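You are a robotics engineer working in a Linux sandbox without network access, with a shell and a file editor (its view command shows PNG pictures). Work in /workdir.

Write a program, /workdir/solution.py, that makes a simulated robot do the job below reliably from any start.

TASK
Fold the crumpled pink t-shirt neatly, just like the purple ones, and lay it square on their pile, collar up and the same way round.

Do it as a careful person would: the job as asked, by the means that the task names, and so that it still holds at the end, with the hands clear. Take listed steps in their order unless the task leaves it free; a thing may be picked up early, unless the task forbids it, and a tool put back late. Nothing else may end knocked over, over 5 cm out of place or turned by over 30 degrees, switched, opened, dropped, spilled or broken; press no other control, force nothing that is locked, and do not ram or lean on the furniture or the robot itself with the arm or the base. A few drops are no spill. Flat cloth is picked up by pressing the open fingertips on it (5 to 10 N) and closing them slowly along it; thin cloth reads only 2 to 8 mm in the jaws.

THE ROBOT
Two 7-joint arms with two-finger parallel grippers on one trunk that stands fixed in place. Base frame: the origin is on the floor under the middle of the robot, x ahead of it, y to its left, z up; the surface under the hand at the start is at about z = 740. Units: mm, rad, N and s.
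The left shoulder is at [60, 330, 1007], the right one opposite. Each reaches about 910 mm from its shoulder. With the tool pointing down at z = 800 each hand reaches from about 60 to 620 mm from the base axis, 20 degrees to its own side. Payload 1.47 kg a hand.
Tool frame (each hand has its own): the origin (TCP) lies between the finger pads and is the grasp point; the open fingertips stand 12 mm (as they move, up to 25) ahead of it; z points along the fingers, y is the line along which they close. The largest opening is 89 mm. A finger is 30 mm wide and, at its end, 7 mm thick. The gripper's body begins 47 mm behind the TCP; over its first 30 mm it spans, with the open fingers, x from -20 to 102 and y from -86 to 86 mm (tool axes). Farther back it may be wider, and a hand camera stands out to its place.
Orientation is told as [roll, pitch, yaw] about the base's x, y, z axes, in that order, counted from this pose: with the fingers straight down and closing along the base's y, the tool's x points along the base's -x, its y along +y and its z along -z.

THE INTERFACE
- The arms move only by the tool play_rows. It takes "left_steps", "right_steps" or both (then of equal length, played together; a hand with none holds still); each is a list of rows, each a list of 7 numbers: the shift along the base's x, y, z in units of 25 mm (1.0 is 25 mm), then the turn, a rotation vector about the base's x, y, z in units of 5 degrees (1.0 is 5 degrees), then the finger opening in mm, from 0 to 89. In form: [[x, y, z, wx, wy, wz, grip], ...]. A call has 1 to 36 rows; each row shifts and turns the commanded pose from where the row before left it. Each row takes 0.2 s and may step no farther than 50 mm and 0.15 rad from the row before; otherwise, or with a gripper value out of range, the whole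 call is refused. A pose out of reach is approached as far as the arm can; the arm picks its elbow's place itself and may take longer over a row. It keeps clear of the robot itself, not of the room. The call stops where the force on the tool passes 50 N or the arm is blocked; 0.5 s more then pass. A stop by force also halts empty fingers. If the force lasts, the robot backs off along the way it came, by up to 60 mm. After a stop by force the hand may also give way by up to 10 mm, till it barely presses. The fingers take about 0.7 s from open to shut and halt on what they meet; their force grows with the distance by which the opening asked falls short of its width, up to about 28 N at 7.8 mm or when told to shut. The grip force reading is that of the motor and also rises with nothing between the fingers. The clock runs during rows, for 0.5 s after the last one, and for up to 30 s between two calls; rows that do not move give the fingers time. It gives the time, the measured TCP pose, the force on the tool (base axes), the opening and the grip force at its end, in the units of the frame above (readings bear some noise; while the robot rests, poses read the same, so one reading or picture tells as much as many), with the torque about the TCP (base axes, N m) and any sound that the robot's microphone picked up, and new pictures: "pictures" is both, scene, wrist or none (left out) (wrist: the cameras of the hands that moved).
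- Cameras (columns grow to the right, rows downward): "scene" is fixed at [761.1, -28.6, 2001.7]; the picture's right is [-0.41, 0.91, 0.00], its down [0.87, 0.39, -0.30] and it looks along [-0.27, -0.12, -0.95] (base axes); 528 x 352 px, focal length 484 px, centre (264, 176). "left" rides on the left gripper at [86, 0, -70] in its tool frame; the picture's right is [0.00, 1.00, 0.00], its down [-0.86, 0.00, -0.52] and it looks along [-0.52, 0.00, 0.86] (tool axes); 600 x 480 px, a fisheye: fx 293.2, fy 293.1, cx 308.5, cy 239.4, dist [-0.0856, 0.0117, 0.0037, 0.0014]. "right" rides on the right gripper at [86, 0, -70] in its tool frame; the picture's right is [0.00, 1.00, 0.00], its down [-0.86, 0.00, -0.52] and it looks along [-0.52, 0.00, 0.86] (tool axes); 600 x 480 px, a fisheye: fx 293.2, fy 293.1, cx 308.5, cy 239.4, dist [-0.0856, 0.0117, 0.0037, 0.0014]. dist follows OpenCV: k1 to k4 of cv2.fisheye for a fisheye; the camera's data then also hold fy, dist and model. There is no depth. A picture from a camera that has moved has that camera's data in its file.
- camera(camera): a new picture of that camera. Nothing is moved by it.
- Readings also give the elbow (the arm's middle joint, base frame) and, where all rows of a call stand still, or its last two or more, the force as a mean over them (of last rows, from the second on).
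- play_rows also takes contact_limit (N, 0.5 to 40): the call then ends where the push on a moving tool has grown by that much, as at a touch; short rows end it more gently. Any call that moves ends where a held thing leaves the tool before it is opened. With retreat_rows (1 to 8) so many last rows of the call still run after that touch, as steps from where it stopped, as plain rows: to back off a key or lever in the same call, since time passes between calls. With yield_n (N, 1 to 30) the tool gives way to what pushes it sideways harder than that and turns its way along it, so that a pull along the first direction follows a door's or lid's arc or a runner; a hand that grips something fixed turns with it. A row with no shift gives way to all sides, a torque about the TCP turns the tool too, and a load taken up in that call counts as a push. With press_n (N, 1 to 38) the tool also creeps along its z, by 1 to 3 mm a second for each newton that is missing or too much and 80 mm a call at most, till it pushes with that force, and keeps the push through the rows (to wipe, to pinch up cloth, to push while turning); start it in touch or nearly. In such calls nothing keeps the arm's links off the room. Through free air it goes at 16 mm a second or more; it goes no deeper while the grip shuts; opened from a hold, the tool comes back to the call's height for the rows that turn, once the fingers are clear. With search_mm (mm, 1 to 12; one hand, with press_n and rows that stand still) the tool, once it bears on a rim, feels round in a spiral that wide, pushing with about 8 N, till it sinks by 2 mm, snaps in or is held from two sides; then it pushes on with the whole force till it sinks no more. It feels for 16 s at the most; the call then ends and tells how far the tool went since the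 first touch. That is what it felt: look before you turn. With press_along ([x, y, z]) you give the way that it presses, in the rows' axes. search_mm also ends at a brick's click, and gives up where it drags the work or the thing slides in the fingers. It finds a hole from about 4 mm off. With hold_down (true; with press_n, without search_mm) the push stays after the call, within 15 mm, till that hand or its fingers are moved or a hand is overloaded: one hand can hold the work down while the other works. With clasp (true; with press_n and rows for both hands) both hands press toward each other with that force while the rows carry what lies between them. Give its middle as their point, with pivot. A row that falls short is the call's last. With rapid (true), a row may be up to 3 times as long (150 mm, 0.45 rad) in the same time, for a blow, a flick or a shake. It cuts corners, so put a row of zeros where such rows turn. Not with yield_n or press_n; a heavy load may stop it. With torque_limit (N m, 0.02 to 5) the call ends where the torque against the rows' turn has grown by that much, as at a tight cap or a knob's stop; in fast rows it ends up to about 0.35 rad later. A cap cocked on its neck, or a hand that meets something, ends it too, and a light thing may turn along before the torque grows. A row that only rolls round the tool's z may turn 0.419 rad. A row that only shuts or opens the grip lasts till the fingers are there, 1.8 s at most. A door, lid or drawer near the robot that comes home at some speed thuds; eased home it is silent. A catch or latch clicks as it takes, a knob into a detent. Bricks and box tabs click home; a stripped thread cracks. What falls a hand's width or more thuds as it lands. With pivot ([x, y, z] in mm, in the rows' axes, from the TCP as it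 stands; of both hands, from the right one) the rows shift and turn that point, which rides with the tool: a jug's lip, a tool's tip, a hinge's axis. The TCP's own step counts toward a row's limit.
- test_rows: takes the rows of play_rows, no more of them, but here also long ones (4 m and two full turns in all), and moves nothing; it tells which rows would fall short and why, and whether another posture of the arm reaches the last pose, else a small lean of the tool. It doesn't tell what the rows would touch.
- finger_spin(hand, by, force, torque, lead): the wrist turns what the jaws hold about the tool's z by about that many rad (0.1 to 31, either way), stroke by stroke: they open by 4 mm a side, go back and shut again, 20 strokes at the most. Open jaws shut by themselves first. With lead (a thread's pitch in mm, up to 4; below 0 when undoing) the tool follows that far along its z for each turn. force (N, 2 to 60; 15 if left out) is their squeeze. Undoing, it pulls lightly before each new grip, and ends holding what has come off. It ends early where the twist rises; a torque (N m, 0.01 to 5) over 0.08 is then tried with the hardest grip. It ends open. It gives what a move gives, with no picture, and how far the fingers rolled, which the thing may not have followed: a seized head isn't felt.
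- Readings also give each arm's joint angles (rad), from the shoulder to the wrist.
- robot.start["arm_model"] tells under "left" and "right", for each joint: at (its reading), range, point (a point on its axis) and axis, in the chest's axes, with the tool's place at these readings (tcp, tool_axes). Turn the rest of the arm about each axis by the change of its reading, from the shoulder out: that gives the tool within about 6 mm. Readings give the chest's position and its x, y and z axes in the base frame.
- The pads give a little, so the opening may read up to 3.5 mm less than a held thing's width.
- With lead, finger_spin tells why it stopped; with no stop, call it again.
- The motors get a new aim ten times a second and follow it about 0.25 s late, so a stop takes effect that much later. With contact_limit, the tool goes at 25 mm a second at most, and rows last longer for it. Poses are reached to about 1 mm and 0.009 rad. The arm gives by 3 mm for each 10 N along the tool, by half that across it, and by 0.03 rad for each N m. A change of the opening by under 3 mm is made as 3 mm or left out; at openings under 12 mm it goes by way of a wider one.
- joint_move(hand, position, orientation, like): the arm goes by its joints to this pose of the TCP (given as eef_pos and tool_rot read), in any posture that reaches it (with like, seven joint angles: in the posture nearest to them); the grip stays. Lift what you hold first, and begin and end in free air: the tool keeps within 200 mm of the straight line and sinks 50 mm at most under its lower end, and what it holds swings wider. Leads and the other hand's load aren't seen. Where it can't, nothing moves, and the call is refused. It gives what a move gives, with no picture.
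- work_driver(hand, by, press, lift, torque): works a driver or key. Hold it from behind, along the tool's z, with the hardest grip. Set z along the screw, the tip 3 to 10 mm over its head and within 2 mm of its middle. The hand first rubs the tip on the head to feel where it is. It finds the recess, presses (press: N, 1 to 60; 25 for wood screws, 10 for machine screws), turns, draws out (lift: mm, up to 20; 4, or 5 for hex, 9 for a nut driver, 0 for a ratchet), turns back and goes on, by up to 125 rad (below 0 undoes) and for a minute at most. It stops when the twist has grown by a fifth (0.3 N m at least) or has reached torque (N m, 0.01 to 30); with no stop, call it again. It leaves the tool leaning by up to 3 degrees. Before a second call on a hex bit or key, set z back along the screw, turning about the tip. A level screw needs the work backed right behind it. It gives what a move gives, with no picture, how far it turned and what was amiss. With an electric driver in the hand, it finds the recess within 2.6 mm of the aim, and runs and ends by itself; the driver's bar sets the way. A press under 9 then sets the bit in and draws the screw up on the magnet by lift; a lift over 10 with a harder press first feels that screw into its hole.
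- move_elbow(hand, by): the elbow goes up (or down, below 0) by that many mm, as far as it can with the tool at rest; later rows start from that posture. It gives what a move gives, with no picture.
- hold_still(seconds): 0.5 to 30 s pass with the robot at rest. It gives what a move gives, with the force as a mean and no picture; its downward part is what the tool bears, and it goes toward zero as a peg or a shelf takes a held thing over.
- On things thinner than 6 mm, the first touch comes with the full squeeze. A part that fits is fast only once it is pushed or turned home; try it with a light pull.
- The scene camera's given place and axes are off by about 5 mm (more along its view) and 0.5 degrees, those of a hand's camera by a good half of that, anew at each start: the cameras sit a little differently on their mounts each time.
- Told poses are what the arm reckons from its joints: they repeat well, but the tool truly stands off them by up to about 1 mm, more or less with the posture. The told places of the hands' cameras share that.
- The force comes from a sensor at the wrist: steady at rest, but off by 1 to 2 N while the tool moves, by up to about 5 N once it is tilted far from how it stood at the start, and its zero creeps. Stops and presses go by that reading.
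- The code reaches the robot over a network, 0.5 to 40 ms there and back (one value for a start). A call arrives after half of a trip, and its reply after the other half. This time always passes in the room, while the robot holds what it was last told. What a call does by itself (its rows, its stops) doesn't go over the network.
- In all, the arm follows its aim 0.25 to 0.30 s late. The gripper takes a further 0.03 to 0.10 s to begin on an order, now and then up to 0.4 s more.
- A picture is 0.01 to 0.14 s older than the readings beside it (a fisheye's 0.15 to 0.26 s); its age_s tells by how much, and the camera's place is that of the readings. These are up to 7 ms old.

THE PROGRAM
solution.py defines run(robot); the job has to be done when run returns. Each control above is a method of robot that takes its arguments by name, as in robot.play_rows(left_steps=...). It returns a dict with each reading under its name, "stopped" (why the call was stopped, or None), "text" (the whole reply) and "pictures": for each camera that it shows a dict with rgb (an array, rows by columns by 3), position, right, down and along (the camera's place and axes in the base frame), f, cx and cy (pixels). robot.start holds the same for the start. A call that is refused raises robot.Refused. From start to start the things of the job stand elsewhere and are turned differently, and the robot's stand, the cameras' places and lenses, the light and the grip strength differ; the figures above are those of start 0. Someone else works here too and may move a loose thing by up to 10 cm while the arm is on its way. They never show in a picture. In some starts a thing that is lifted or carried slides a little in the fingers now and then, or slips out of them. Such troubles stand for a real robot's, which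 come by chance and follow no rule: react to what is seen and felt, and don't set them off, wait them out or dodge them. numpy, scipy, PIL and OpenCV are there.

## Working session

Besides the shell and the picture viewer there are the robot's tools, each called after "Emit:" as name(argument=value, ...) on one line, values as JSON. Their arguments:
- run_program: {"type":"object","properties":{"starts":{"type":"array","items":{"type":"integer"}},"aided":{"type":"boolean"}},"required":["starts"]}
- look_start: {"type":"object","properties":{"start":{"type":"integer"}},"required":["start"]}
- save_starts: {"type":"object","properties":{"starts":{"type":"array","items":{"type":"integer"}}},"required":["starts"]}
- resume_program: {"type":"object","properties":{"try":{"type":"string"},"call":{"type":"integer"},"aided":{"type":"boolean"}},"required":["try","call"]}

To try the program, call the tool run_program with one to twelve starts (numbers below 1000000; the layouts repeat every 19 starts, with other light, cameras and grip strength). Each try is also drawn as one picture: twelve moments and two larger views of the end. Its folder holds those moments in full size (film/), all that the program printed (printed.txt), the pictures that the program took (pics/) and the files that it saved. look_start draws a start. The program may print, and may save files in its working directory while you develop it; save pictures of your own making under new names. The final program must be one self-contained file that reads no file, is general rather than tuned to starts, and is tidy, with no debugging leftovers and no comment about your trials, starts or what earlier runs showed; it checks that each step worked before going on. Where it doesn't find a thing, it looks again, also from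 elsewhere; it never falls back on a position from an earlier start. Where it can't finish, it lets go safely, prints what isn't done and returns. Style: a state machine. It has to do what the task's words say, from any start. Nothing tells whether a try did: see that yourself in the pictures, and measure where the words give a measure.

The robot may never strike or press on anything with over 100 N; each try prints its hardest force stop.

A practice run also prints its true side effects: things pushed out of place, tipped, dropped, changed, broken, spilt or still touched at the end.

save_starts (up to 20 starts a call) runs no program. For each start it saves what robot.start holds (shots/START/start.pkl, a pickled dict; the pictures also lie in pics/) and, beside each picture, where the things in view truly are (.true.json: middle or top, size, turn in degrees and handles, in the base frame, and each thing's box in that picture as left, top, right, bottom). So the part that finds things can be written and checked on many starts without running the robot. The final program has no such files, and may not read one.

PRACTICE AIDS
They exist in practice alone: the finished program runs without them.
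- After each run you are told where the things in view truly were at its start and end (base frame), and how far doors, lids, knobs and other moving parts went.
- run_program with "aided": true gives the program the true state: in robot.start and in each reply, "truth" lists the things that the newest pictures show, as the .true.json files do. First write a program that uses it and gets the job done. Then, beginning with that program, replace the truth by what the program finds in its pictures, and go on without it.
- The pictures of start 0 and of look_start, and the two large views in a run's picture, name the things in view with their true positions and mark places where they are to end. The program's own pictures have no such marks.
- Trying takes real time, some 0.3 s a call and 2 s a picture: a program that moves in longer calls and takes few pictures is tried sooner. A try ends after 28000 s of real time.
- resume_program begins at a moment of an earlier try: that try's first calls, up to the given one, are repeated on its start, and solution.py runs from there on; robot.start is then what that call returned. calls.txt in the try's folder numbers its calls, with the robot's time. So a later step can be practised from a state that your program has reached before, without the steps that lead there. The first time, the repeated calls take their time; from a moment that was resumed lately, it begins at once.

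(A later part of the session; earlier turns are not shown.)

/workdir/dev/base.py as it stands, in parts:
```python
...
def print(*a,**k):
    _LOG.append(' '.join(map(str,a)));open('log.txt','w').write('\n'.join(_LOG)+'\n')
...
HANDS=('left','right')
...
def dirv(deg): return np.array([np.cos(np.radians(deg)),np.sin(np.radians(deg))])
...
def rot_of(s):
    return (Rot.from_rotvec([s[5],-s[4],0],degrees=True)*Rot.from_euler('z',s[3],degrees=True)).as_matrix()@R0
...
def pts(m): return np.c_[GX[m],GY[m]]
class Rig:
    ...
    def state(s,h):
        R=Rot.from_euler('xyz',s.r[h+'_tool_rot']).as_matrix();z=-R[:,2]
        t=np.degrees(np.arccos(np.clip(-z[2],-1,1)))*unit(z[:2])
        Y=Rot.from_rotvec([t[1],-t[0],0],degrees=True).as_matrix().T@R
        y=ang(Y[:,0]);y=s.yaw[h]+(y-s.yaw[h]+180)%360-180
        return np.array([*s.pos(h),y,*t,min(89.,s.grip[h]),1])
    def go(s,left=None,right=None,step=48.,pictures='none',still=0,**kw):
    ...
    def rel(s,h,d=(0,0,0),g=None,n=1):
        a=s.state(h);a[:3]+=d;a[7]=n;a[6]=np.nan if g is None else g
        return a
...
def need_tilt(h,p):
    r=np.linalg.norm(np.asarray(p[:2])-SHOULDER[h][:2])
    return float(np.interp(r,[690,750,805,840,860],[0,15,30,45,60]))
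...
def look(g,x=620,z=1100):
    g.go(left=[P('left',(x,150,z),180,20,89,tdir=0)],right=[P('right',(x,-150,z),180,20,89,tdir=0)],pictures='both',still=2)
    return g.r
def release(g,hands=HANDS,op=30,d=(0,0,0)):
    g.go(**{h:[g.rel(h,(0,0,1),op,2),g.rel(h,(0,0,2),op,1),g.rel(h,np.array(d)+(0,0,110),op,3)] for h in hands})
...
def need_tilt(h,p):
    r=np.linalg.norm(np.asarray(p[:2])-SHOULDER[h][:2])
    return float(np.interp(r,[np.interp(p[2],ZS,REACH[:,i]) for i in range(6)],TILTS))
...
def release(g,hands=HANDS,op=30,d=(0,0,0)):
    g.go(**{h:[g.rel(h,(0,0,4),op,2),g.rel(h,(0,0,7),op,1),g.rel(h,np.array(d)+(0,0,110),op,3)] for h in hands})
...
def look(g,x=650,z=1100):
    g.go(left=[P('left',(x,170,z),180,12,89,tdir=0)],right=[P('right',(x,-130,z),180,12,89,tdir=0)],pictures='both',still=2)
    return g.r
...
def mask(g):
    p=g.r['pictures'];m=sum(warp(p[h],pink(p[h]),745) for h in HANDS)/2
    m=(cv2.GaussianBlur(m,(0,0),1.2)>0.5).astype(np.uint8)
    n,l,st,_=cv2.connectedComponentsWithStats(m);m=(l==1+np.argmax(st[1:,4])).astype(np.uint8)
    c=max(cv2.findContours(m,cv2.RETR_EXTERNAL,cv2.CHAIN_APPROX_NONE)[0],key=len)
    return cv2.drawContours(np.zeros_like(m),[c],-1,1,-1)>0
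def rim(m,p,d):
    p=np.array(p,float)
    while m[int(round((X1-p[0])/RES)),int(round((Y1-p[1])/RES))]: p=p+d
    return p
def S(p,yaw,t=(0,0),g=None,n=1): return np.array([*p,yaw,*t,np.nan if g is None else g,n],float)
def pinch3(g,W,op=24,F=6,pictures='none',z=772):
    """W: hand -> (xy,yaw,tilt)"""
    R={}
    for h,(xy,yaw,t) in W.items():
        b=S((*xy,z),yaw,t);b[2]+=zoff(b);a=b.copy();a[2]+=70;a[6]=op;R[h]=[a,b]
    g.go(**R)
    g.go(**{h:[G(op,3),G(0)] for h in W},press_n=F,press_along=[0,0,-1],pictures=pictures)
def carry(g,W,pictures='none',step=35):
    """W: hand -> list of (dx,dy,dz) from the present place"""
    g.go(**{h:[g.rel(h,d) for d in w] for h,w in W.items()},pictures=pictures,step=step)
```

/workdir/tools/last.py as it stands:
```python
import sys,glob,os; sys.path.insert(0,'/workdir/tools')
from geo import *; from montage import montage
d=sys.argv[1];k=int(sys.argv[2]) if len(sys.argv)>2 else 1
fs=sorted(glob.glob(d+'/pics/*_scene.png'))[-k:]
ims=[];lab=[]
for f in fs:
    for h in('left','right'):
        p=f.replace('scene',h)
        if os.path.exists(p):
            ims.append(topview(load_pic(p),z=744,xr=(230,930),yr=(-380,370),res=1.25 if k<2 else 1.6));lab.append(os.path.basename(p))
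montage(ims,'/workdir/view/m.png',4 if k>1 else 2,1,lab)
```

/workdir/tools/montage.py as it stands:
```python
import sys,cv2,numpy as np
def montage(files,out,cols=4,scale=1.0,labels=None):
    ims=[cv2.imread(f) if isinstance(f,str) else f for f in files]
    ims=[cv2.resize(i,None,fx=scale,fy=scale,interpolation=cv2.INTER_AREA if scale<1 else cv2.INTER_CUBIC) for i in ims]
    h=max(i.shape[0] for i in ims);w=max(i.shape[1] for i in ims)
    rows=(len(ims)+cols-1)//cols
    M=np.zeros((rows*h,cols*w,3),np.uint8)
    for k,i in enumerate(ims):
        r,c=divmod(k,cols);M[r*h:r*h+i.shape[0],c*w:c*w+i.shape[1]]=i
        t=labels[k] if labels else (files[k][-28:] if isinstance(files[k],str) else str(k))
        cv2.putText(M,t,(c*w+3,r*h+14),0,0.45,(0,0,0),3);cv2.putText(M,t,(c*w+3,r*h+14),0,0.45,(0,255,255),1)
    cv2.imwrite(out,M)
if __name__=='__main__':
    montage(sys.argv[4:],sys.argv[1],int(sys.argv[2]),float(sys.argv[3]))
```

```bash
cd /workdir; cat runs/013_start2/log.txt; cat runs/013_start2/calls.txt | tail -3; python3 tools/last.py runs/013_start2 6
```

```text
#1 t=140.4 rows=3 dt=1.2 real=5  L [490, 130, 1220, 180, 12, 0] z1220.2 F[0.3, 0.3, 0.1] w88.8 e[87, 309, 1303] R [491, -150, 1220, 180, 12, 0] z1219.9 F[-0.1, 0.1, -0.2] w88.8 e[82, -319, 1304]
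    T [[782, 157, 751], [768, -141, 748], [453, -231, 745], [471, 219, 748]] neck [358.0, 10.0, 742.0] open 0.95 top 761.0
side 1 tip 303.8054422986778 222.58257185570233 hem 152.99999999999952
#2 t=143.1 rows=6 dt=2.7 real=4  L [679, 220, 1050, 180, 12, 0] z1050.3 F[0.3, 0.1, 0.2] w23.7 e[213, 316, 1262] R [429, -60, 1000, 180, 25, 0] z1000.2 F[0.0, 0.2, -0.6] w23.7 e[24, -337, 1302]
#3 t=146.2 rows=9 dt=3.1 real=17  L [755, 156, 774, 180, 6, 0] z773.6 F[0.2, 0.2, 0.1] w23.7 e[336, 280, 1106] R [474, 222, 776, 179, 30, 0] z775.9 F[-0.1, 0.2, -0.8] w23.7 e[219, -130, 1160]
#4 t=152.3 rows=4 dt=6.1 real=99  L [756, 156, 767, 180, 6, 0] z767.0 F[-0.8, 0.0, 6.0] w2.4 e[337, 280, 1103] R [475, 222, 772, 180, 30, 0] z771.8 F[-0.5, -0.6, 6.5] w4.8 e[220, -129, 1158]
    T [[784, 156, 752], [772, -134, 747], [451, -228, 745], [468, 223, 740]] neck [361.0, 14.0, 742.0] open 0.94 top 761.0
#5 t=155.3 rows=11 dt=3.0 real=49  L [755, 83, 774, 180, 6, 0] z774.5 F[0.2, 0.1, 0.5] w2.4 e[338, 241, 1064] R [472, 18, 780, 179, 30, 0] z780.0 F[0.0, 0.3, -0.6] w2.7 e[191, -228, 1254]
    T [[783, 83, 759], [772, -134, 747], [451, -228, 745], [464, 18, 749]] neck [361.0, 14.0, 742.0] open 0.77 top 770.0
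#6 t=157.8 rows=6 dt=2.5 real=27  L [755, 83, 882, 180, 6, 0] z882.0 F[0.1, 0.2, 0.3] w20.1 e[335, 232, 1068] R [472, 18, 889, 179, 30, 0] z888.8 F[-0.2, 0.3, -1.0] w20.4 e[136, -269, 1288]
#7 t=161.4 rows=11 dt=3.6 real=9  L [491, 130, 1222, 180, 12, 0] z1222.2 F[0.3, 0.2, 0.2] w88.8 e[90, 312, 1303] R [490, -150, 1220, 180, 12, 0] z1219.7 F[-0.1, 0.1, -0.2] w88.8 e[81, -318, 1304]
    T [[783, 70, 767], [772, -134, 747], [451, -228, 745], [467, 18, 748]] neck [361.0, 14.0, 742.0] open 0.77 top 772.0
side -1 tip 316.8208866963892 239.54640552274145 hem 153.9999999999995
#8 t=164.1 rows=6 dt=2.7 real=4  L [430, 60, 1000, 180, 25, 0] z1000.2 F[0.3, 0.3, 0.3] w23.7 e[19, 328, 1302] R [679, -221, 1051, 180, 12, 0] z1051.3 F[-0.1, 0.0, -0.4] w24.3 e[210, -297, 1262]
#9 t=167.6 rows=9 dt=3.5 real=7  L [455, -199, 858, 180, 30, 0] z857.8 F[0.4, 0.3, 0.1] w23.7 e[211, 175, 1212] R [756, -142, 843, 180, 7, 0] z842.7 F[-0.1, 0.1, -0.2] w24.3 e[331, -291, 1124]
    ! left hand out of reach, approached as far as the arm can: row 7 (row 7: the arm would meet the other arm; short by 24.0 mm and 0.0 rad)
#10 t=169.1 rows=4 dt=1.5 real=6  L [455, -199, 849, 180, 30, 0] z848.9 F[0.2, 0.2, 0.3] w0.0 e[213, 173, 1209] R [755, -141, 833, 180, 7, 0] z832.9 F[-0.1, 0.0, -0.3] w0.0 e[332, -291, 1122]
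    T [[783, 70, 767], [772, -134, 747], [451, -228, 745], [467, 18, 748]] neck [361.0, 14.0, 742.0] open 0.77 top 772.0
#11 t=171.3 rows=11 dt=2.2 real=8  L [456, -18, 944, 180, 30, 0] z944.2 F[0.5, 0.1, 0.4] w0.0 e[102, 289, 1299] R [753, -74, 889, 180, 6, 0] z888.6 F[0.0, 0.1, -0.3] w0.0 e[334, -229, 1065]
    ! right hand out of reach, approached as far as the arm can: row 8 (row 8: the arm is stretched; short by 7.0 mm and 0.0 rad)
    T [[783, 70, 767], [772, -134, 747], [451, -228, 745], [467, 18, 748]] neck [361.0, 14.0, 742.0] open 0.77 top 772.0
#12 t=172.6 rows=6 dt=1.3 real=3  L [456, -18, 985, 180, 30, 0] z985.4 F[0.4, 0.3, 0.0] w20.1 e[83, 296, 1302] R [752, -74, 896, 180, 6, 0] z896.5 F[-0.3, -0.1, -0.3] w20.1 e[334, -224, 1056]
    ! right hand out of reach, approached as far as the arm can: row 4 (row 4: the arm is stretched; short by 33.0 mm and 0.0 rad)
#13 t=175.8 rows=11 dt=3.2 real=8  L [490, 130, 1220, 180, 12, 0] z1219.9 F[0.3, 0.2, 0.2] w88.8 e[87, 311, 1303] R [490, -151, 1220, 180, 12, 0] z1219.8 F[-0.1, 0.2, -0.6] w88.8 e[76, -308, 1303]
    T [[783, 70, 767], [772, -134, 747], [451, -228, 745], [467, 18, 748]] neck [361.0, 14.0, 742.0] open 0.77 top 772.0
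58 171.3 s play_rows
59 172.6 s play_rows
60 175.8 s play_rows
```

View /workdir/view/m.png

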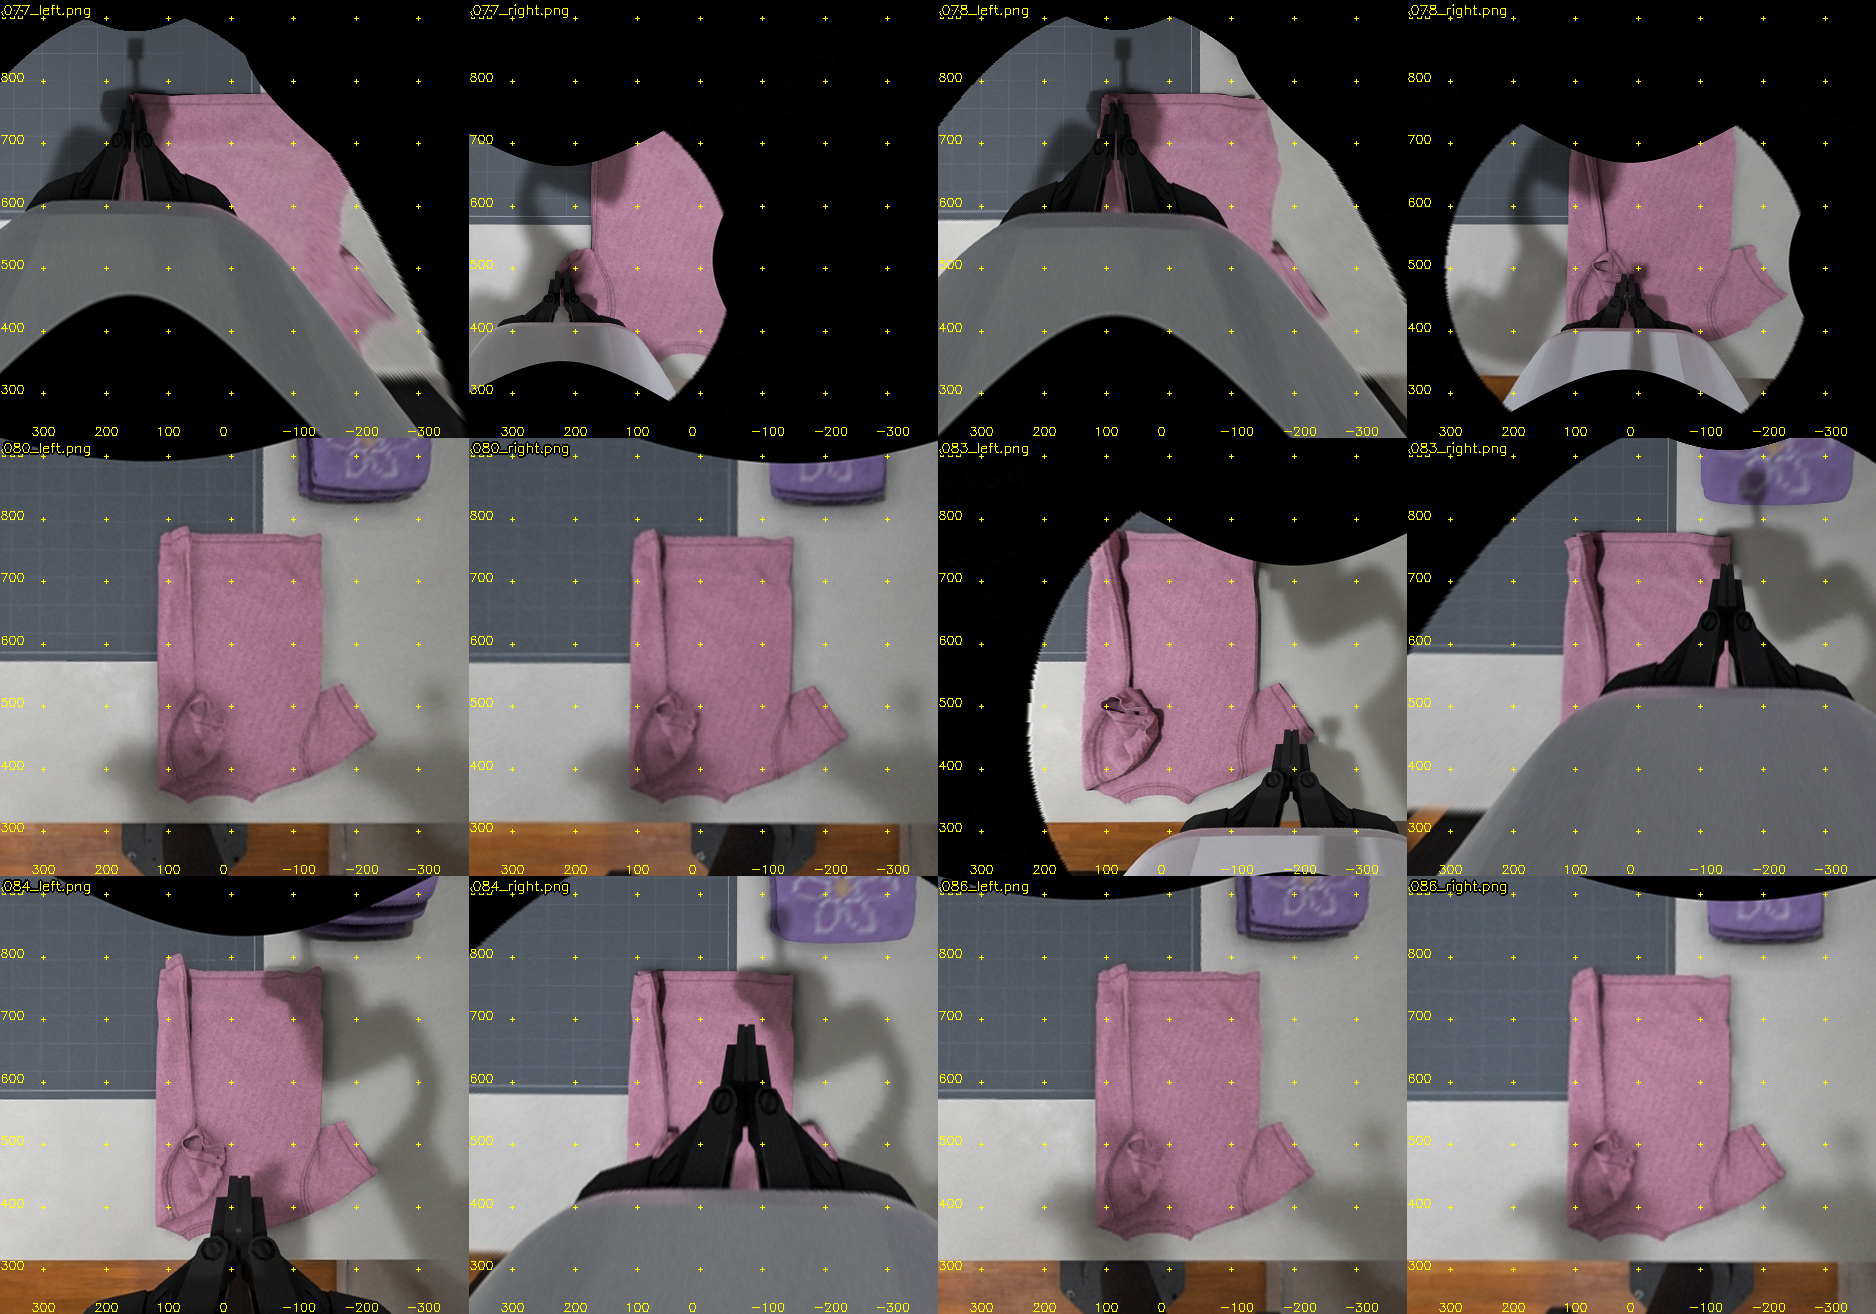

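View /workdir/runs/013_start2/film.png

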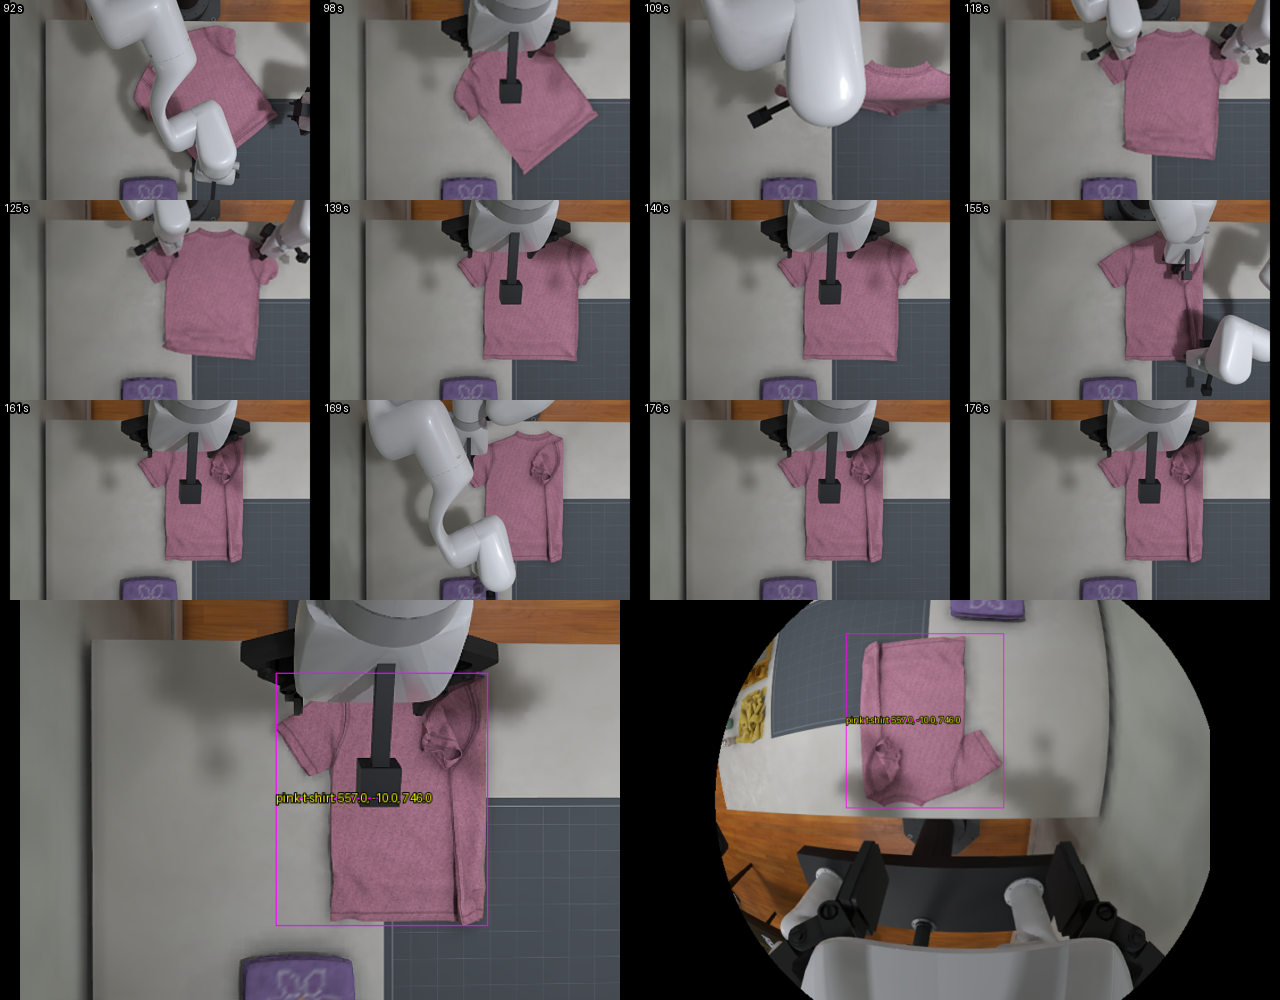

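```bash
cd /workdir && cat > dev/e12.py <<'EOF'
Z=np.array([0,0,1.])
def run(robot):
    g=Rig(robot)
    hem=np.array([777.,10]);u=np.array([-1.,0]);v=np.array([0,1.]);s=-1;h='right';vf=92
    g.r=robot.start;m=mask(g);p=pts(m);U=(p-hem)@u;V=(p-hem)@v*s
    k=U>200;vt=V[k].max();ut=U[k&(V>vt-14)].mean()
    b=hem+u*ut+v*s*(vt-10);db=2*(vt-22-vf)-14;n=np.r_[-v*s,0]
    g.go(left=[S((490,260,1200),180,(12,0))])
    pinch3(g,{h:(b,180,(0,0))})
    carry(g,{h:[n*db*0.22+Z*db*0.3,n*db*0.58+Z*db*0.55,n*db*0.85+Z*db*0.33,n*db+Z*20]})
    release(g,[h],op=20);look(g);m=mask(g)
    a=rim(m,hem+u*25+v*s*60,v*s);va=(a-hem)@v*s;print('hem',va)
    a=a-v*s*5;da=2*(va-17-vf)-10
    pinch3(g,{h:(a,180,(need_tilt(h,(*a,770))+6,0))})
    carry(g,{h:[n*da*0.3+Z*da*0.4,n*da*0.85+Z*da*0.8,n*da+Z*da*0.6,n*da+Z*12]})
    release(g,[h],op=20);look(g);m=mask(g)
    p=pts(m);top=np.percentile(p[:,0],0.2);k=p[:,0]>700;yl,yr=np.percentile(p[k,1],[99,1]);print('strip',top,yl,yr)
    A={h:rim(m,(700,y),-u)+u*6 for h,y in (('left',yl-26),('right',yr+26))}
    pinch3(g,{'left':(A['left'],270,(7,-18)),'right':(A['right'],90,(7,18))},op=28)
    e=(A['left'][0]+A['right'][0])/2-14;d=2*(e-(top+229))-20;n=np.r_[u,0];print('half',e,d)
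    carry(g,{h:[n*d*0.2+Z*d*0.27,n*d*0.56+Z*d*0.52,n*d*0.85+Z*d*0.28,n*d+Z*30] for h in HANDS},pictures='both')
    release(g,op=24);look(g)
EOF
cat dev/base.py dev/e12.py > solution.py; sed -n 50,58p runs/013_start2/calls.txt
```

```text
50 146.2 s play_rows
51 152.3 s play_rows
52 155.3 s play_rows
53 157.8 s play_rows
54 161.4 s play_rows
55 164.1 s play_rows
56 167.6 s play_rows
57 169.1 s play_rows
58 171.3 s play_rows
```

Emit:
resume_program(try="runs/013_start2", call=54, aided=true)

```text
start 2: the program ran to its end; ended at 208 s after 16 calls; force stops 0; side effects: none; picture: runs/014_start2/film.png
truly, at the start (base frame, mm): pink t-shirt middle [669.0, -165.0, 773.0], its own corners (two of the hem, then the upper outer ends) [[655.0, -212.0, 741.0], [655.0, -147.0, 741.0], [647.0, -80.0, 741.0], [711.0, -227.0, 741.0]], the middle of its top edge [664.0, -121.0, 779.0], 19% lying open
truly, at the end (base frame, mm): pink t-shirt middle [500.0, 7.0, 751.0], its own corners (two of the hem, then the upper outer ends) [[433.0, 42.0, 761.0], [434.0, -56.0, 750.0], [457.0, 13.0, 763.0], [476.0, 17.0, 747.0]], the middle of its top edge [367.0, 12.0, 742.0], 35% lying open
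```

```bash
cd /workdir; cat runs/014_start2/log.txt; cat runs/014_start2/calls.txt | tail -1; python3 tools/last.py runs/014_start2 4
```

```text
#1 t=162.8 rows=3 dt=1.4 real=2  L [490, 260, 1200, 180, 12, 0] z1199.5 F[0.1, 0.2, -0.1] w88.8 e[42, 336, 1304]
#2 t=165.5 rows=11 dt=2.7 real=8  R [459, -221, 772, 180, 0, 0] z772.4 F[0.2, 0.1, 0.4] w24.0 e[163, -300, 1285]
#3 t=171.4 rows=4 dt=5.9 real=71  R [460, -220, 768, 180, 0, 0] z767.6 F[-1.7, 0.5, 7.1] w2.1 e[168, -299, 1283]
#4 t=174.3 rows=11 dt=2.9 real=19  R [458, 18, 783, 180, 0, 0] z783.2 F[-0.1, -0.2, -0.1] w2.1 e[203, -226, 1246]
#5 t=176.1 rows=6 dt=1.8 real=9  R [458, 18, 894, 180, 0, 0] z893.9 F[0.1, 0.0, -0.3] w19.5 e[163, -254, 1276]
#6 t=178.6 rows=10 dt=2.5 real=7  L [490, 130, 1220, 180, 12, 0] z1219.6 F[0.3, 0.1, 0.0] w88.8 e[89, 312, 1303] R [490, -150, 1220, 180, 12, 0] z1220.5 F[0.3, 0.2, -0.4] w88.8 e[84, -318, 1303]
    T [[782, 67, 767], [759, -140, 749], [451, 12, 765], [471, 19, 747]] neck [362.0, 10.0, 742.0] open 0.63 top 773.0
hem 160.0
#7 t=181.7 rows=12 dt=3.1 real=5  R [754, -145, 776, 180, 12, 0] z776.5 F[0.0, 0.6, 0.4] w24.3 e[318, -252, 1134]
#8 t=183.4 rows=4 dt=1.7 real=11  R [753, -144, 770, 180, 12, 0] z770.1 F[-1.0, 0.3, 5.7] w2.1 e[319, -251, 1131]
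#9 t=186.1 rows=7 dt=2.7 real=14  R [752, -52, 778, 180, 11, 0] z777.9 F[-0.3, 0.2, -0.3] w2.1 e[321, -215, 1093]
#10 t=188.7 rows=6 dt=2.6 real=8  R [752, -53, 886, 180, 11, 0] z886.0 F[-0.2, 0.2, -0.4] w19.5 e[311, -220, 1123]
#11 t=192.4 rows=12 dt=3.7 real=6  L [490, 130, 1220, 180, 12, 0] z1219.6 F[0.3, 0.2, 0.1] w88.8 e[88, 312, 1303] R [490, -151, 1221, 180, 12, 0] z1220.7 F[-0.1, 0.0, -0.5] w88.8 e[81, -321, 1304]
    T [[783, 52, 759], [756, -63, 756], [451, 12, 765], [471, 18, 747]] neck [362.0, 10.0, 742.0] open 0.6 top 773.0
strip 356.0 106.0 -94.0
#12 t=196.7 rows=14 dt=4.3 real=11  L [778, 80, 777, 269, 7, -18] z777.3 F[0.0, 0.0, 0.1] w28.5 e[342, 255, 1068] R [770, -67, 775, 90, 7, 18] z775.3 F[-0.5, 0.1, 1.7] w27.6 e[336, -242, 1075]
#13 t=198.8 rows=4 dt=2.1 real=18  L [778, 79, 771, 269, 7, -18] z771.1 F[-0.9, 0.6, 5.5] w2.4 e[342, 255, 1065] R [770, -67, 773, 90, 7, 18] z773.1 F[-1.8, 0.0, 5.3] w2.1 e[336, -242, 1075]
half 759.0 328.0
#14 t=203.3 rows=16 dt=4.5 real=44  L [450, 80, 795, 270, 7, -18] z794.8 F[0.4, -0.2, 0.4] w2.4 e[155, 281, 1285] R [442, -68, 800, 90, 7, 18] z799.8 F[-0.3, -0.2, -0.3] w2.1 e[146, -274, 1287]
    T [[450, 44, 778], [437, -51, 765], [457, 12, 763], [476, 17, 747]] neck [367.0, 12.0, 742.0] open 0.35 top 785.0
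#15 t=205.1 rows=6 dt=1.8 real=15  L [449, 80, 904, 270, 7, -18] z903.8 F[0.2, 0.0, -0.2] w24.0 e[81, 314, 1304] R [441, -67, 909, 90, 7, 18] z908.9 F[-0.5, -0.3, -0.5] w24.0 e[79, -318, 1304]
#16 t=208.4 rows=14 dt=3.3 real=8  L [490, 131, 1221, 180, 12, 0] z1221.0 F[0.3, 0.2, 0.1] w88.8 e[89, 313, 1303] R [491, -150, 1220, 180, 12, 0] z1220.2 F[-0.1, 0.3, -0.4] w88.8 e[83, -322, 1304]
    T [[433, 42, 761], [434, -56, 750], [457, 13, 763], [476, 17, 747]] neck [367.0, 12.0, 742.0] open 0.35 top 778.0
70 208.4 s play_rows
```

View /workdir/view/m.png

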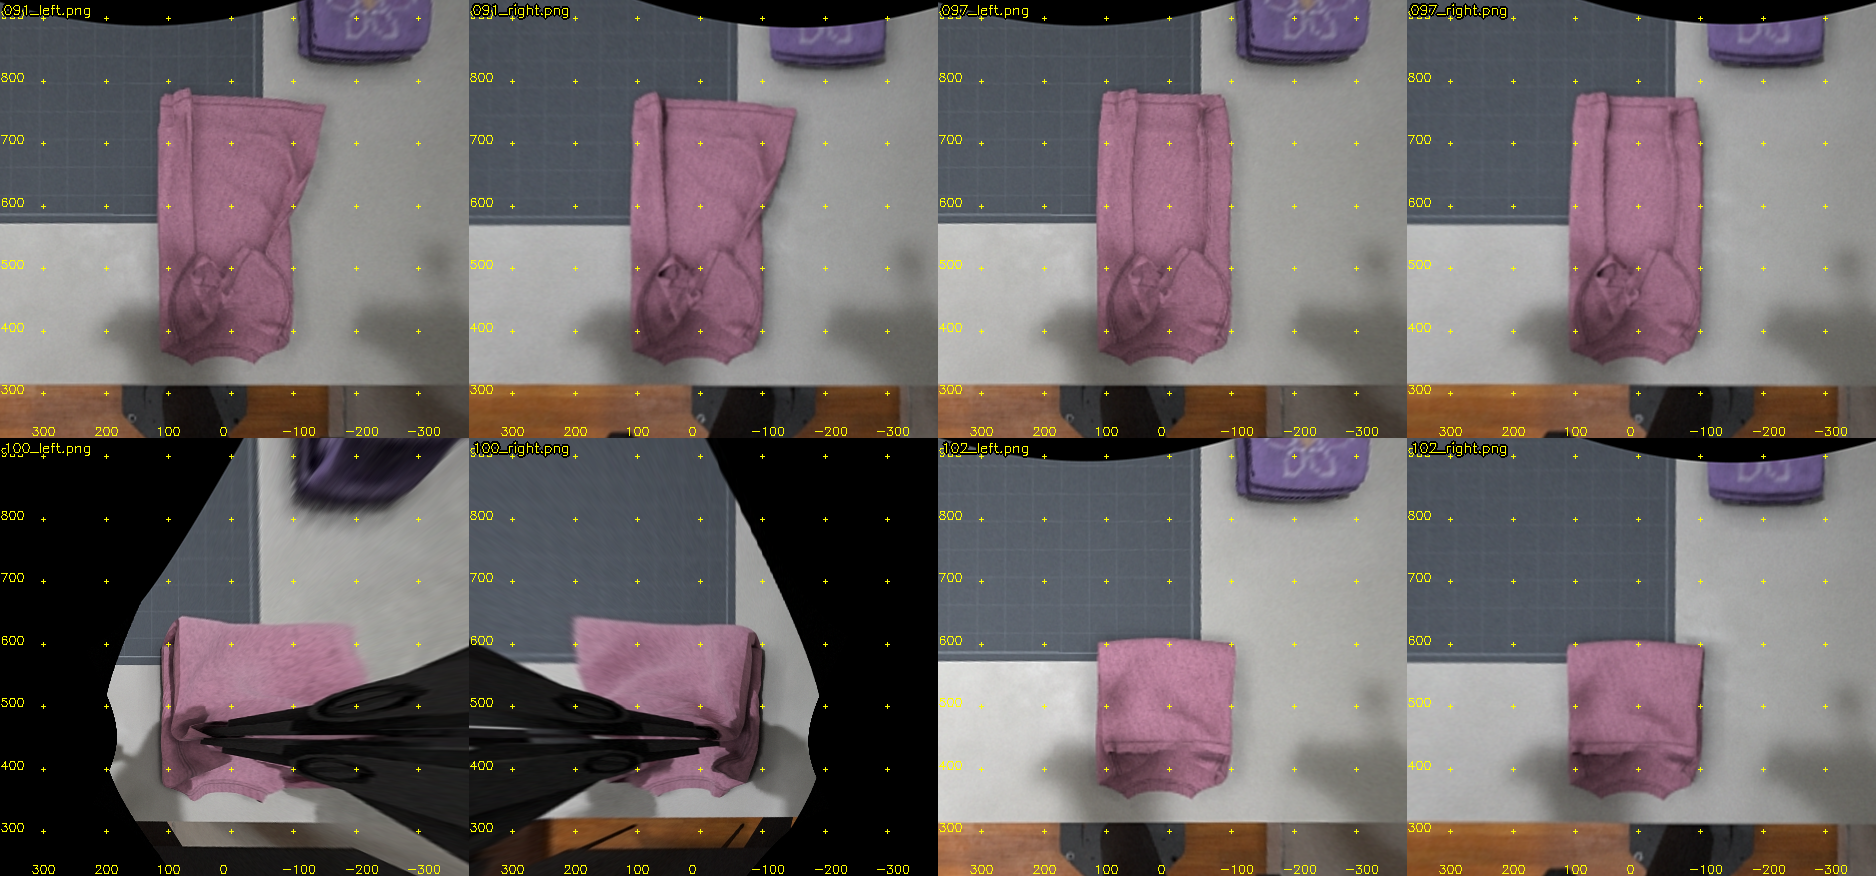

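```bash
cd /workdir && cat > dev/e13.py <<'EOF'
Z=np.array([0,0,1.])
def tip(p,yaw,t,d,g=None,n=1):
    s=S(p,yaw,t*dirv(d),g,n);s[:3]-=25*rot_of(s)[:,2];return s
def run(robot):
    g=Rig(robot);h='right';m=mask(g);p=pts(m);y=np.mean(np.percentile(p[:,1],[2,98]));x0=np.percentile(p[:,0],0.2)
    a=rim(m,(500,y),np.array([1.,0]));print('fold',a,x0)
    g.go(left=[S((600,380,1100),220,(0,-10))])
    pinch3(g,{h:(a-(14,0),270,(0,0))},op=46,z=780,pictures='wrist')
    x=a[0]-14
    g.go(right=[tip((x-30,y,810),270,0,0),tip((x-110,y,900),270,5,0),tip((x-170,y,990),270,15,0),tip((x-140,y,1050),270,25,0),tip((640,-60,1075),270,60,0)],
         left=[None,None,None,None,S((740,380,980),255,(-13,-50))],step=30,still=3,pictures='both')
    Y=-194
    g.go(right=[tip((800,Y,1050),270,70,0)],step=25,still=5,pictures='both')
    g.go(right=[tip((875,Y,1045),270,70,0),tip((950,Y,1040),270,70,0),tip((950,Y,980),270,70,0),tip((940,Y,940),270,68,0)],step=150,rapid=True,pictures='both')
    g.go(right=[tip((900,Y,870),270,55,0),tip((852,Y,822),270,45,0)],step=20,pictures='both')
    z=rot_of(g.state(h))[:,2]
    g.go(right=[g.rel(h,(0,0,2),26,2),g.rel(h,(-25,0,4),26,2),g.rel(h,(-70,0,30),26,2),g.rel(h,(-90,0,150),40,2)],step=30)
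    g.go(right=[S((800,Y,1060),180,(35,0),89)],still=2,pictures='both')
    for t in g.r['truth']: print(t)
EOF
cat dev/base.py dev/e13.py > solution.py
```

```text
(no output)
```

Emit:
resume_program(try="runs/014_start2", call=70, aided=true)

```text
start 2: the program ran to its end; ended at 239 s after 9 calls; force stops 0; side effects: none; picture: runs/015_start2/film.png
truly, at the start (base frame, mm): pink t-shirt middle [669.0, -165.0, 773.0], its own corners (two of the hem, then the upper outer ends) [[655.0, -212.0, 741.0], [655.0, -147.0, 741.0], [647.0, -80.0, 741.0], [711.0, -227.0, 741.0]], the middle of its top edge [664.0, -121.0, 779.0], 19% lying open
truly, at the end (base frame, mm): pink t-shirt middle [934.0, -187.0, 821.0], its own corners (two of the hem, then the upper outer ends) [[938.0, -181.0, 814.0], [909.0, -166.0, 806.0], [902.0, -254.0, 810.0], [925.0, -94.0, 762.0]], the middle of its top edge [920.0, -167.0, 806.0], 20% lying open; folded purple t-shirt middle [941.0, -194.0, 792.0], turned -90.0 degrees; folded purple t-shirt middle [947.0, -200.0, 771.0], turned -89.0 degrees; folded purple t-shirt middle [950.0, -196.0, 750.0], turned -91.0 degrees
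```

```bash
cd /workdir; cat runs/015_start2/log.txt; ls runs/015_start2/pics | grep png | tr '\n' ' '; cd runs/015_start2/pics; python3 /workdir/tools/montage.py /workdir/view/m.png 4 0.8 $(ls *.png | tail -17 | grep -v scene)
```

```text
fold [610.   8.] 360.0
#1 t=210.8 rows=7 dt=2.4 real=4  L [600, 379, 1099, 220, 0, -10] z1098.9 F[0.1, 0.1, 0.3] w88.8 e[188, 338, 1275]
#2 t=214.3 rows=14 dt=3.5 real=7  R [596, 9, 780, 270, 0, 0] z780.4 F[0.2, 0.3, 0.0] w45.6 e[267, -205, 1180]
#3 t=220.4 rows=4 dt=6.1 real=73  R [597, 10, 770, 270, 0, 0] z770.2 F[-1.0, 0.0, 5.6] w5.1 e[270, -203, 1176]
    T [[439, 43, 760], [439, -56, 750], [463, 14, 764], [480, 17, 747]] neck [370.0, 12.0, 742.0] open 0.34 top 789.0
#4 t=225.3 rows=25 dt=4.9 real=56  L [679, 380, 1031, 240, -7, -33] z1031.2 F[0.0, -0.4, 0.4] w88.8 e[326, 414, 1110] R [569, -42, 1078, 270, 50, 0] z1078.0 F[-0.2, 0.5, -1.7] w4.8 e[87, -309, 1303]
    ! left hand out of reach, approached as far as the arm can: row 20 (row 20: the arm is stretched; short by 27.0 mm and 0.14 rad)
    T [[582, -41, 854], [548, -27, 867], [611, -82, 801], [582, 21, 823]] neck [613.0, -32.0, 820.0] open 0.16 top 1073.0
#5 t=229.1 rows=16 dt=3.8 real=36  R [776, -194, 1059, 270, 70, 0] z1058.6 F[-0.3, 0.9, -2.1] w4.8 e[219, -300, 1257]
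    T [[782, -194, 842], [745, -183, 858], [792, -239, 789], [772, -123, 811]] neck [800.0, -188.0, 810.0] open 0.14 top 1055.0
#6 t=230.6 rows=4 dt=1.5 real=19  R [917, -194, 950, 270, 68, 0] z949.6 F[-0.5, 1.0, -1.7] w4.8 e[343, -302, 1095]
    T [[939, -180, 815], [908, -168, 811], [907, -252, 816], [926, -93, 764]] neck [920.0, -167.0, 806.0] open 0.18 top 946.0
#7 t=232.9 rows=8 dt=2.3 real=32  R [835, -194, 839, 270, 45, 0] z839.4 F[0.2, 0.3, -0.6] w4.8 e[326, -329, 1141]
    T [[938, -181, 814], [909, -167, 805], [901, -255, 809], [926, -94, 762]] neck [919.0, -167.0, 806.0] open 0.19 top 869.0
#8 t=235.8 rows=11 dt=2.9 real=28  R [744, -193, 989, 270, 45, 0] z988.6 F[-0.3, 0.6, -1.0] w39.9 e[221, -341, 1257]
#9 t=239.1 rows=14 dt=3.3 real=7  R [801, -194, 1061, 180, 35, 0] z1060.8 F[-0.2, 0.2, -1.0] w88.8 e[264, -317, 1224]
    T [[938, -181, 814], [909, -166, 806], [902, -254, 810], [925, -94, 762]] neck [920.0, -167.0, 806.0] open 0.2 top 869.0
{'name': 'pink t-shirt', 'centre': [934.0, -187.0, 821.0], 'corners': [[863.0, -129.0, 820.0], [881.0, -263.0, 816.0], [1008.0, -276.0, 823.0], [977.0, -89.0, 797.0]], 'top_z': 869.0, 'own_corners': [[938.0, -181.0, 814.0], [909.0, -166.0, 806.0], [902.0, -254.0, 810.0], [925.0, -94.0, 762.0]], 'lies_open': 0.2, 'neck': [920.0, -167.0, 806.0]}
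{'name': 'folded purple t-shirt', 'centre': [941.0, -194.0, 792.0], 'size': [189.0, 229.0, 21.0], 'yaw': -90.0, 'tilt': 0, 'foot_top_z': [782.0, 802.0]}
{'name': 'folded purple t-shirt', 'centre': [947.0, -200.0, 771.0], 'size': [189.0, 229.0, 21.0], 'yaw': -89.0, 'tilt': 0, 'foot_top_z': [758.0, 783.0]}
{'name': 'folded purple t-shirt', 'centre': [950.0, -196.0, 750.0], 'size': [189.0, 229.0, 21.0], 'yaw': -91.0, 'tilt': 0, 'foot_top_z': [738.0, 762.0]}
106_left.png 106_right.png 106_scene.png 109_right.png 111_left.png 111_right.png 111_scene.png 112_right.png 112_scene.png 113_right.png 113_scene.png 114_right.png 114_scene.png 116_right.png 116_scene.png 
```

View /workdir/view/m.png

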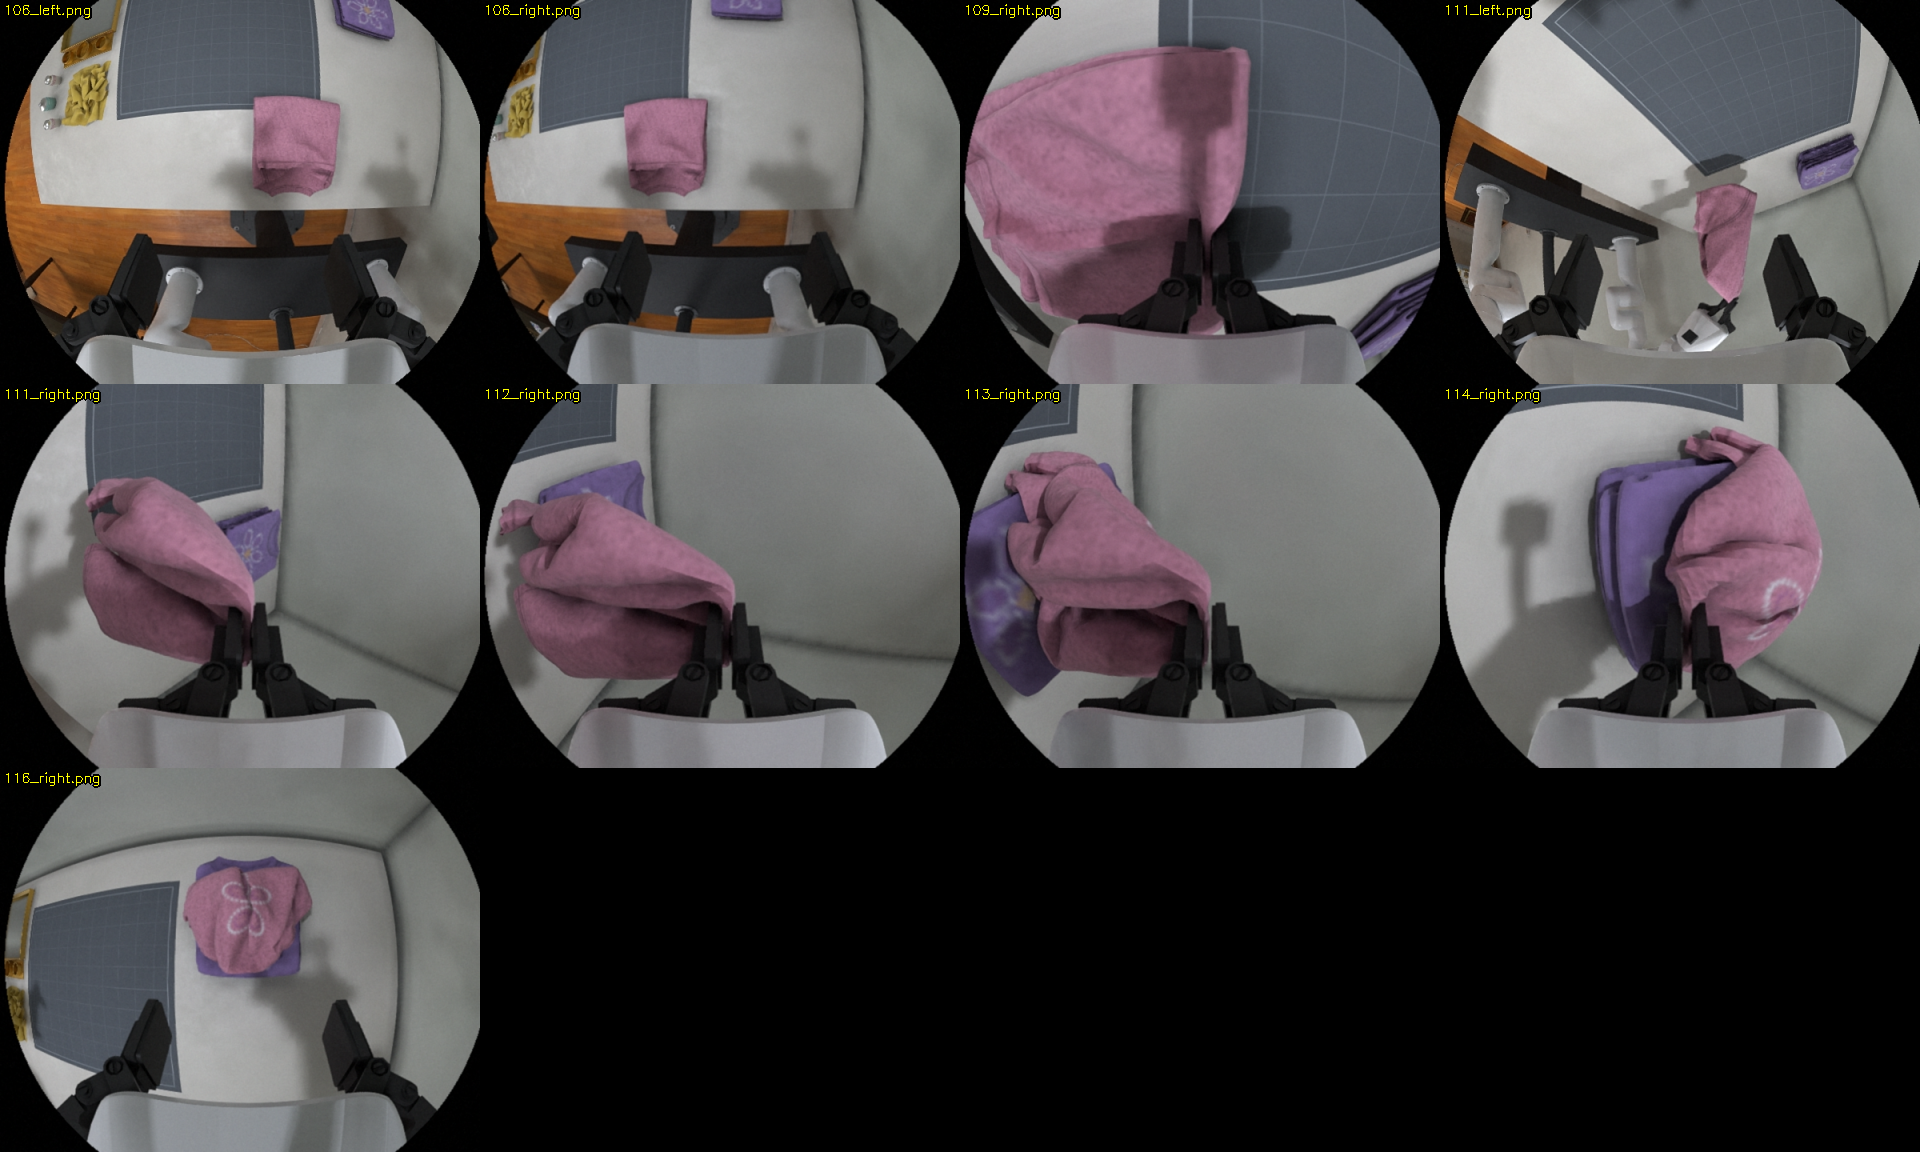

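```bash
cd /workdir && cat > dev/e14.py <<'EOF'
Z=np.array([0,0,1.])
def tip(p,yaw,t,d,g=None,n=1):
    s=S(p,yaw,t*dirv(d),g,n);s[:3]-=25*rot_of(s)[:,2];return s
def pile(g):
    for t in g.r['truth']:
        if 'purple' in t['name']: print('   P',t['centre'],t['yaw'],t['tilt'],t['foot_top_z'])
def run(robot):
    g=Rig(robot);h='right';Y=-194
    g.go(right=[S((760,Y,960),180,(45,0),60),S((870,Y,850),180,(45,0),60)],pictures='both');pile(g)
    g.go(right=[g.rel(h,(0,0,-40))],contact_limit=3,pictures='both');pile(g)
    g.go(right=[g.rel(h,(-30,0,0),n=6)],press_n=4,press_along=[0,0,-1],pictures='both');pile(g)
    g.go(right=[g.rel(h,(-60,0,0),n=6)],press_n=4,press_along=[0,0,-1],pictures='both');pile(g)
    g.go(right=[g.rel(h,(0,0,30)),S((700,Y,1050),180,(35,0),89)],still=2,pictures='both');pile(g)
EOF
cat dev/base.py dev/e14.py > solution.py
```

```text
(no output)
```

Emit:
resume_program(try="runs/014_start2", call=70, aided=true)

```text
start 2: the program ran to its end; ended at 219 s after 5 calls; force stops 0; side effects: tee pile was pushed out of place; picture: runs/016_start2/film.png
truly, at the start (base frame, mm): pink t-shirt middle [669.0, -165.0, 773.0], its own corners (two of the hem, then the upper outer ends) [[655.0, -212.0, 741.0], [655.0, -147.0, 741.0], [647.0, -80.0, 741.0], [711.0, -227.0, 741.0]], the middle of its top edge [664.0, -121.0, 779.0], 19% lying open
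truly, at the end (base frame, mm): pink t-shirt middle [500.0, 7.0, 751.0], its own corners (two of the hem, then the upper outer ends) [[433.0, 42.0, 761.0], [434.0, -56.0, 750.0], [457.0, 13.0, 763.0], [476.0, 17.0, 747.0]], the middle of its top edge [367.0, 12.0, 742.0], 35% lying open; folded purple t-shirt middle [863.0, -191.0, 792.0], turned -89.0 degrees; folded purple t-shirt middle [870.0, -196.0, 771.0], turned -88.0 degrees; folded purple t-shirt middle [874.0, -192.0, 750.0], turned -90.0 degrees
```

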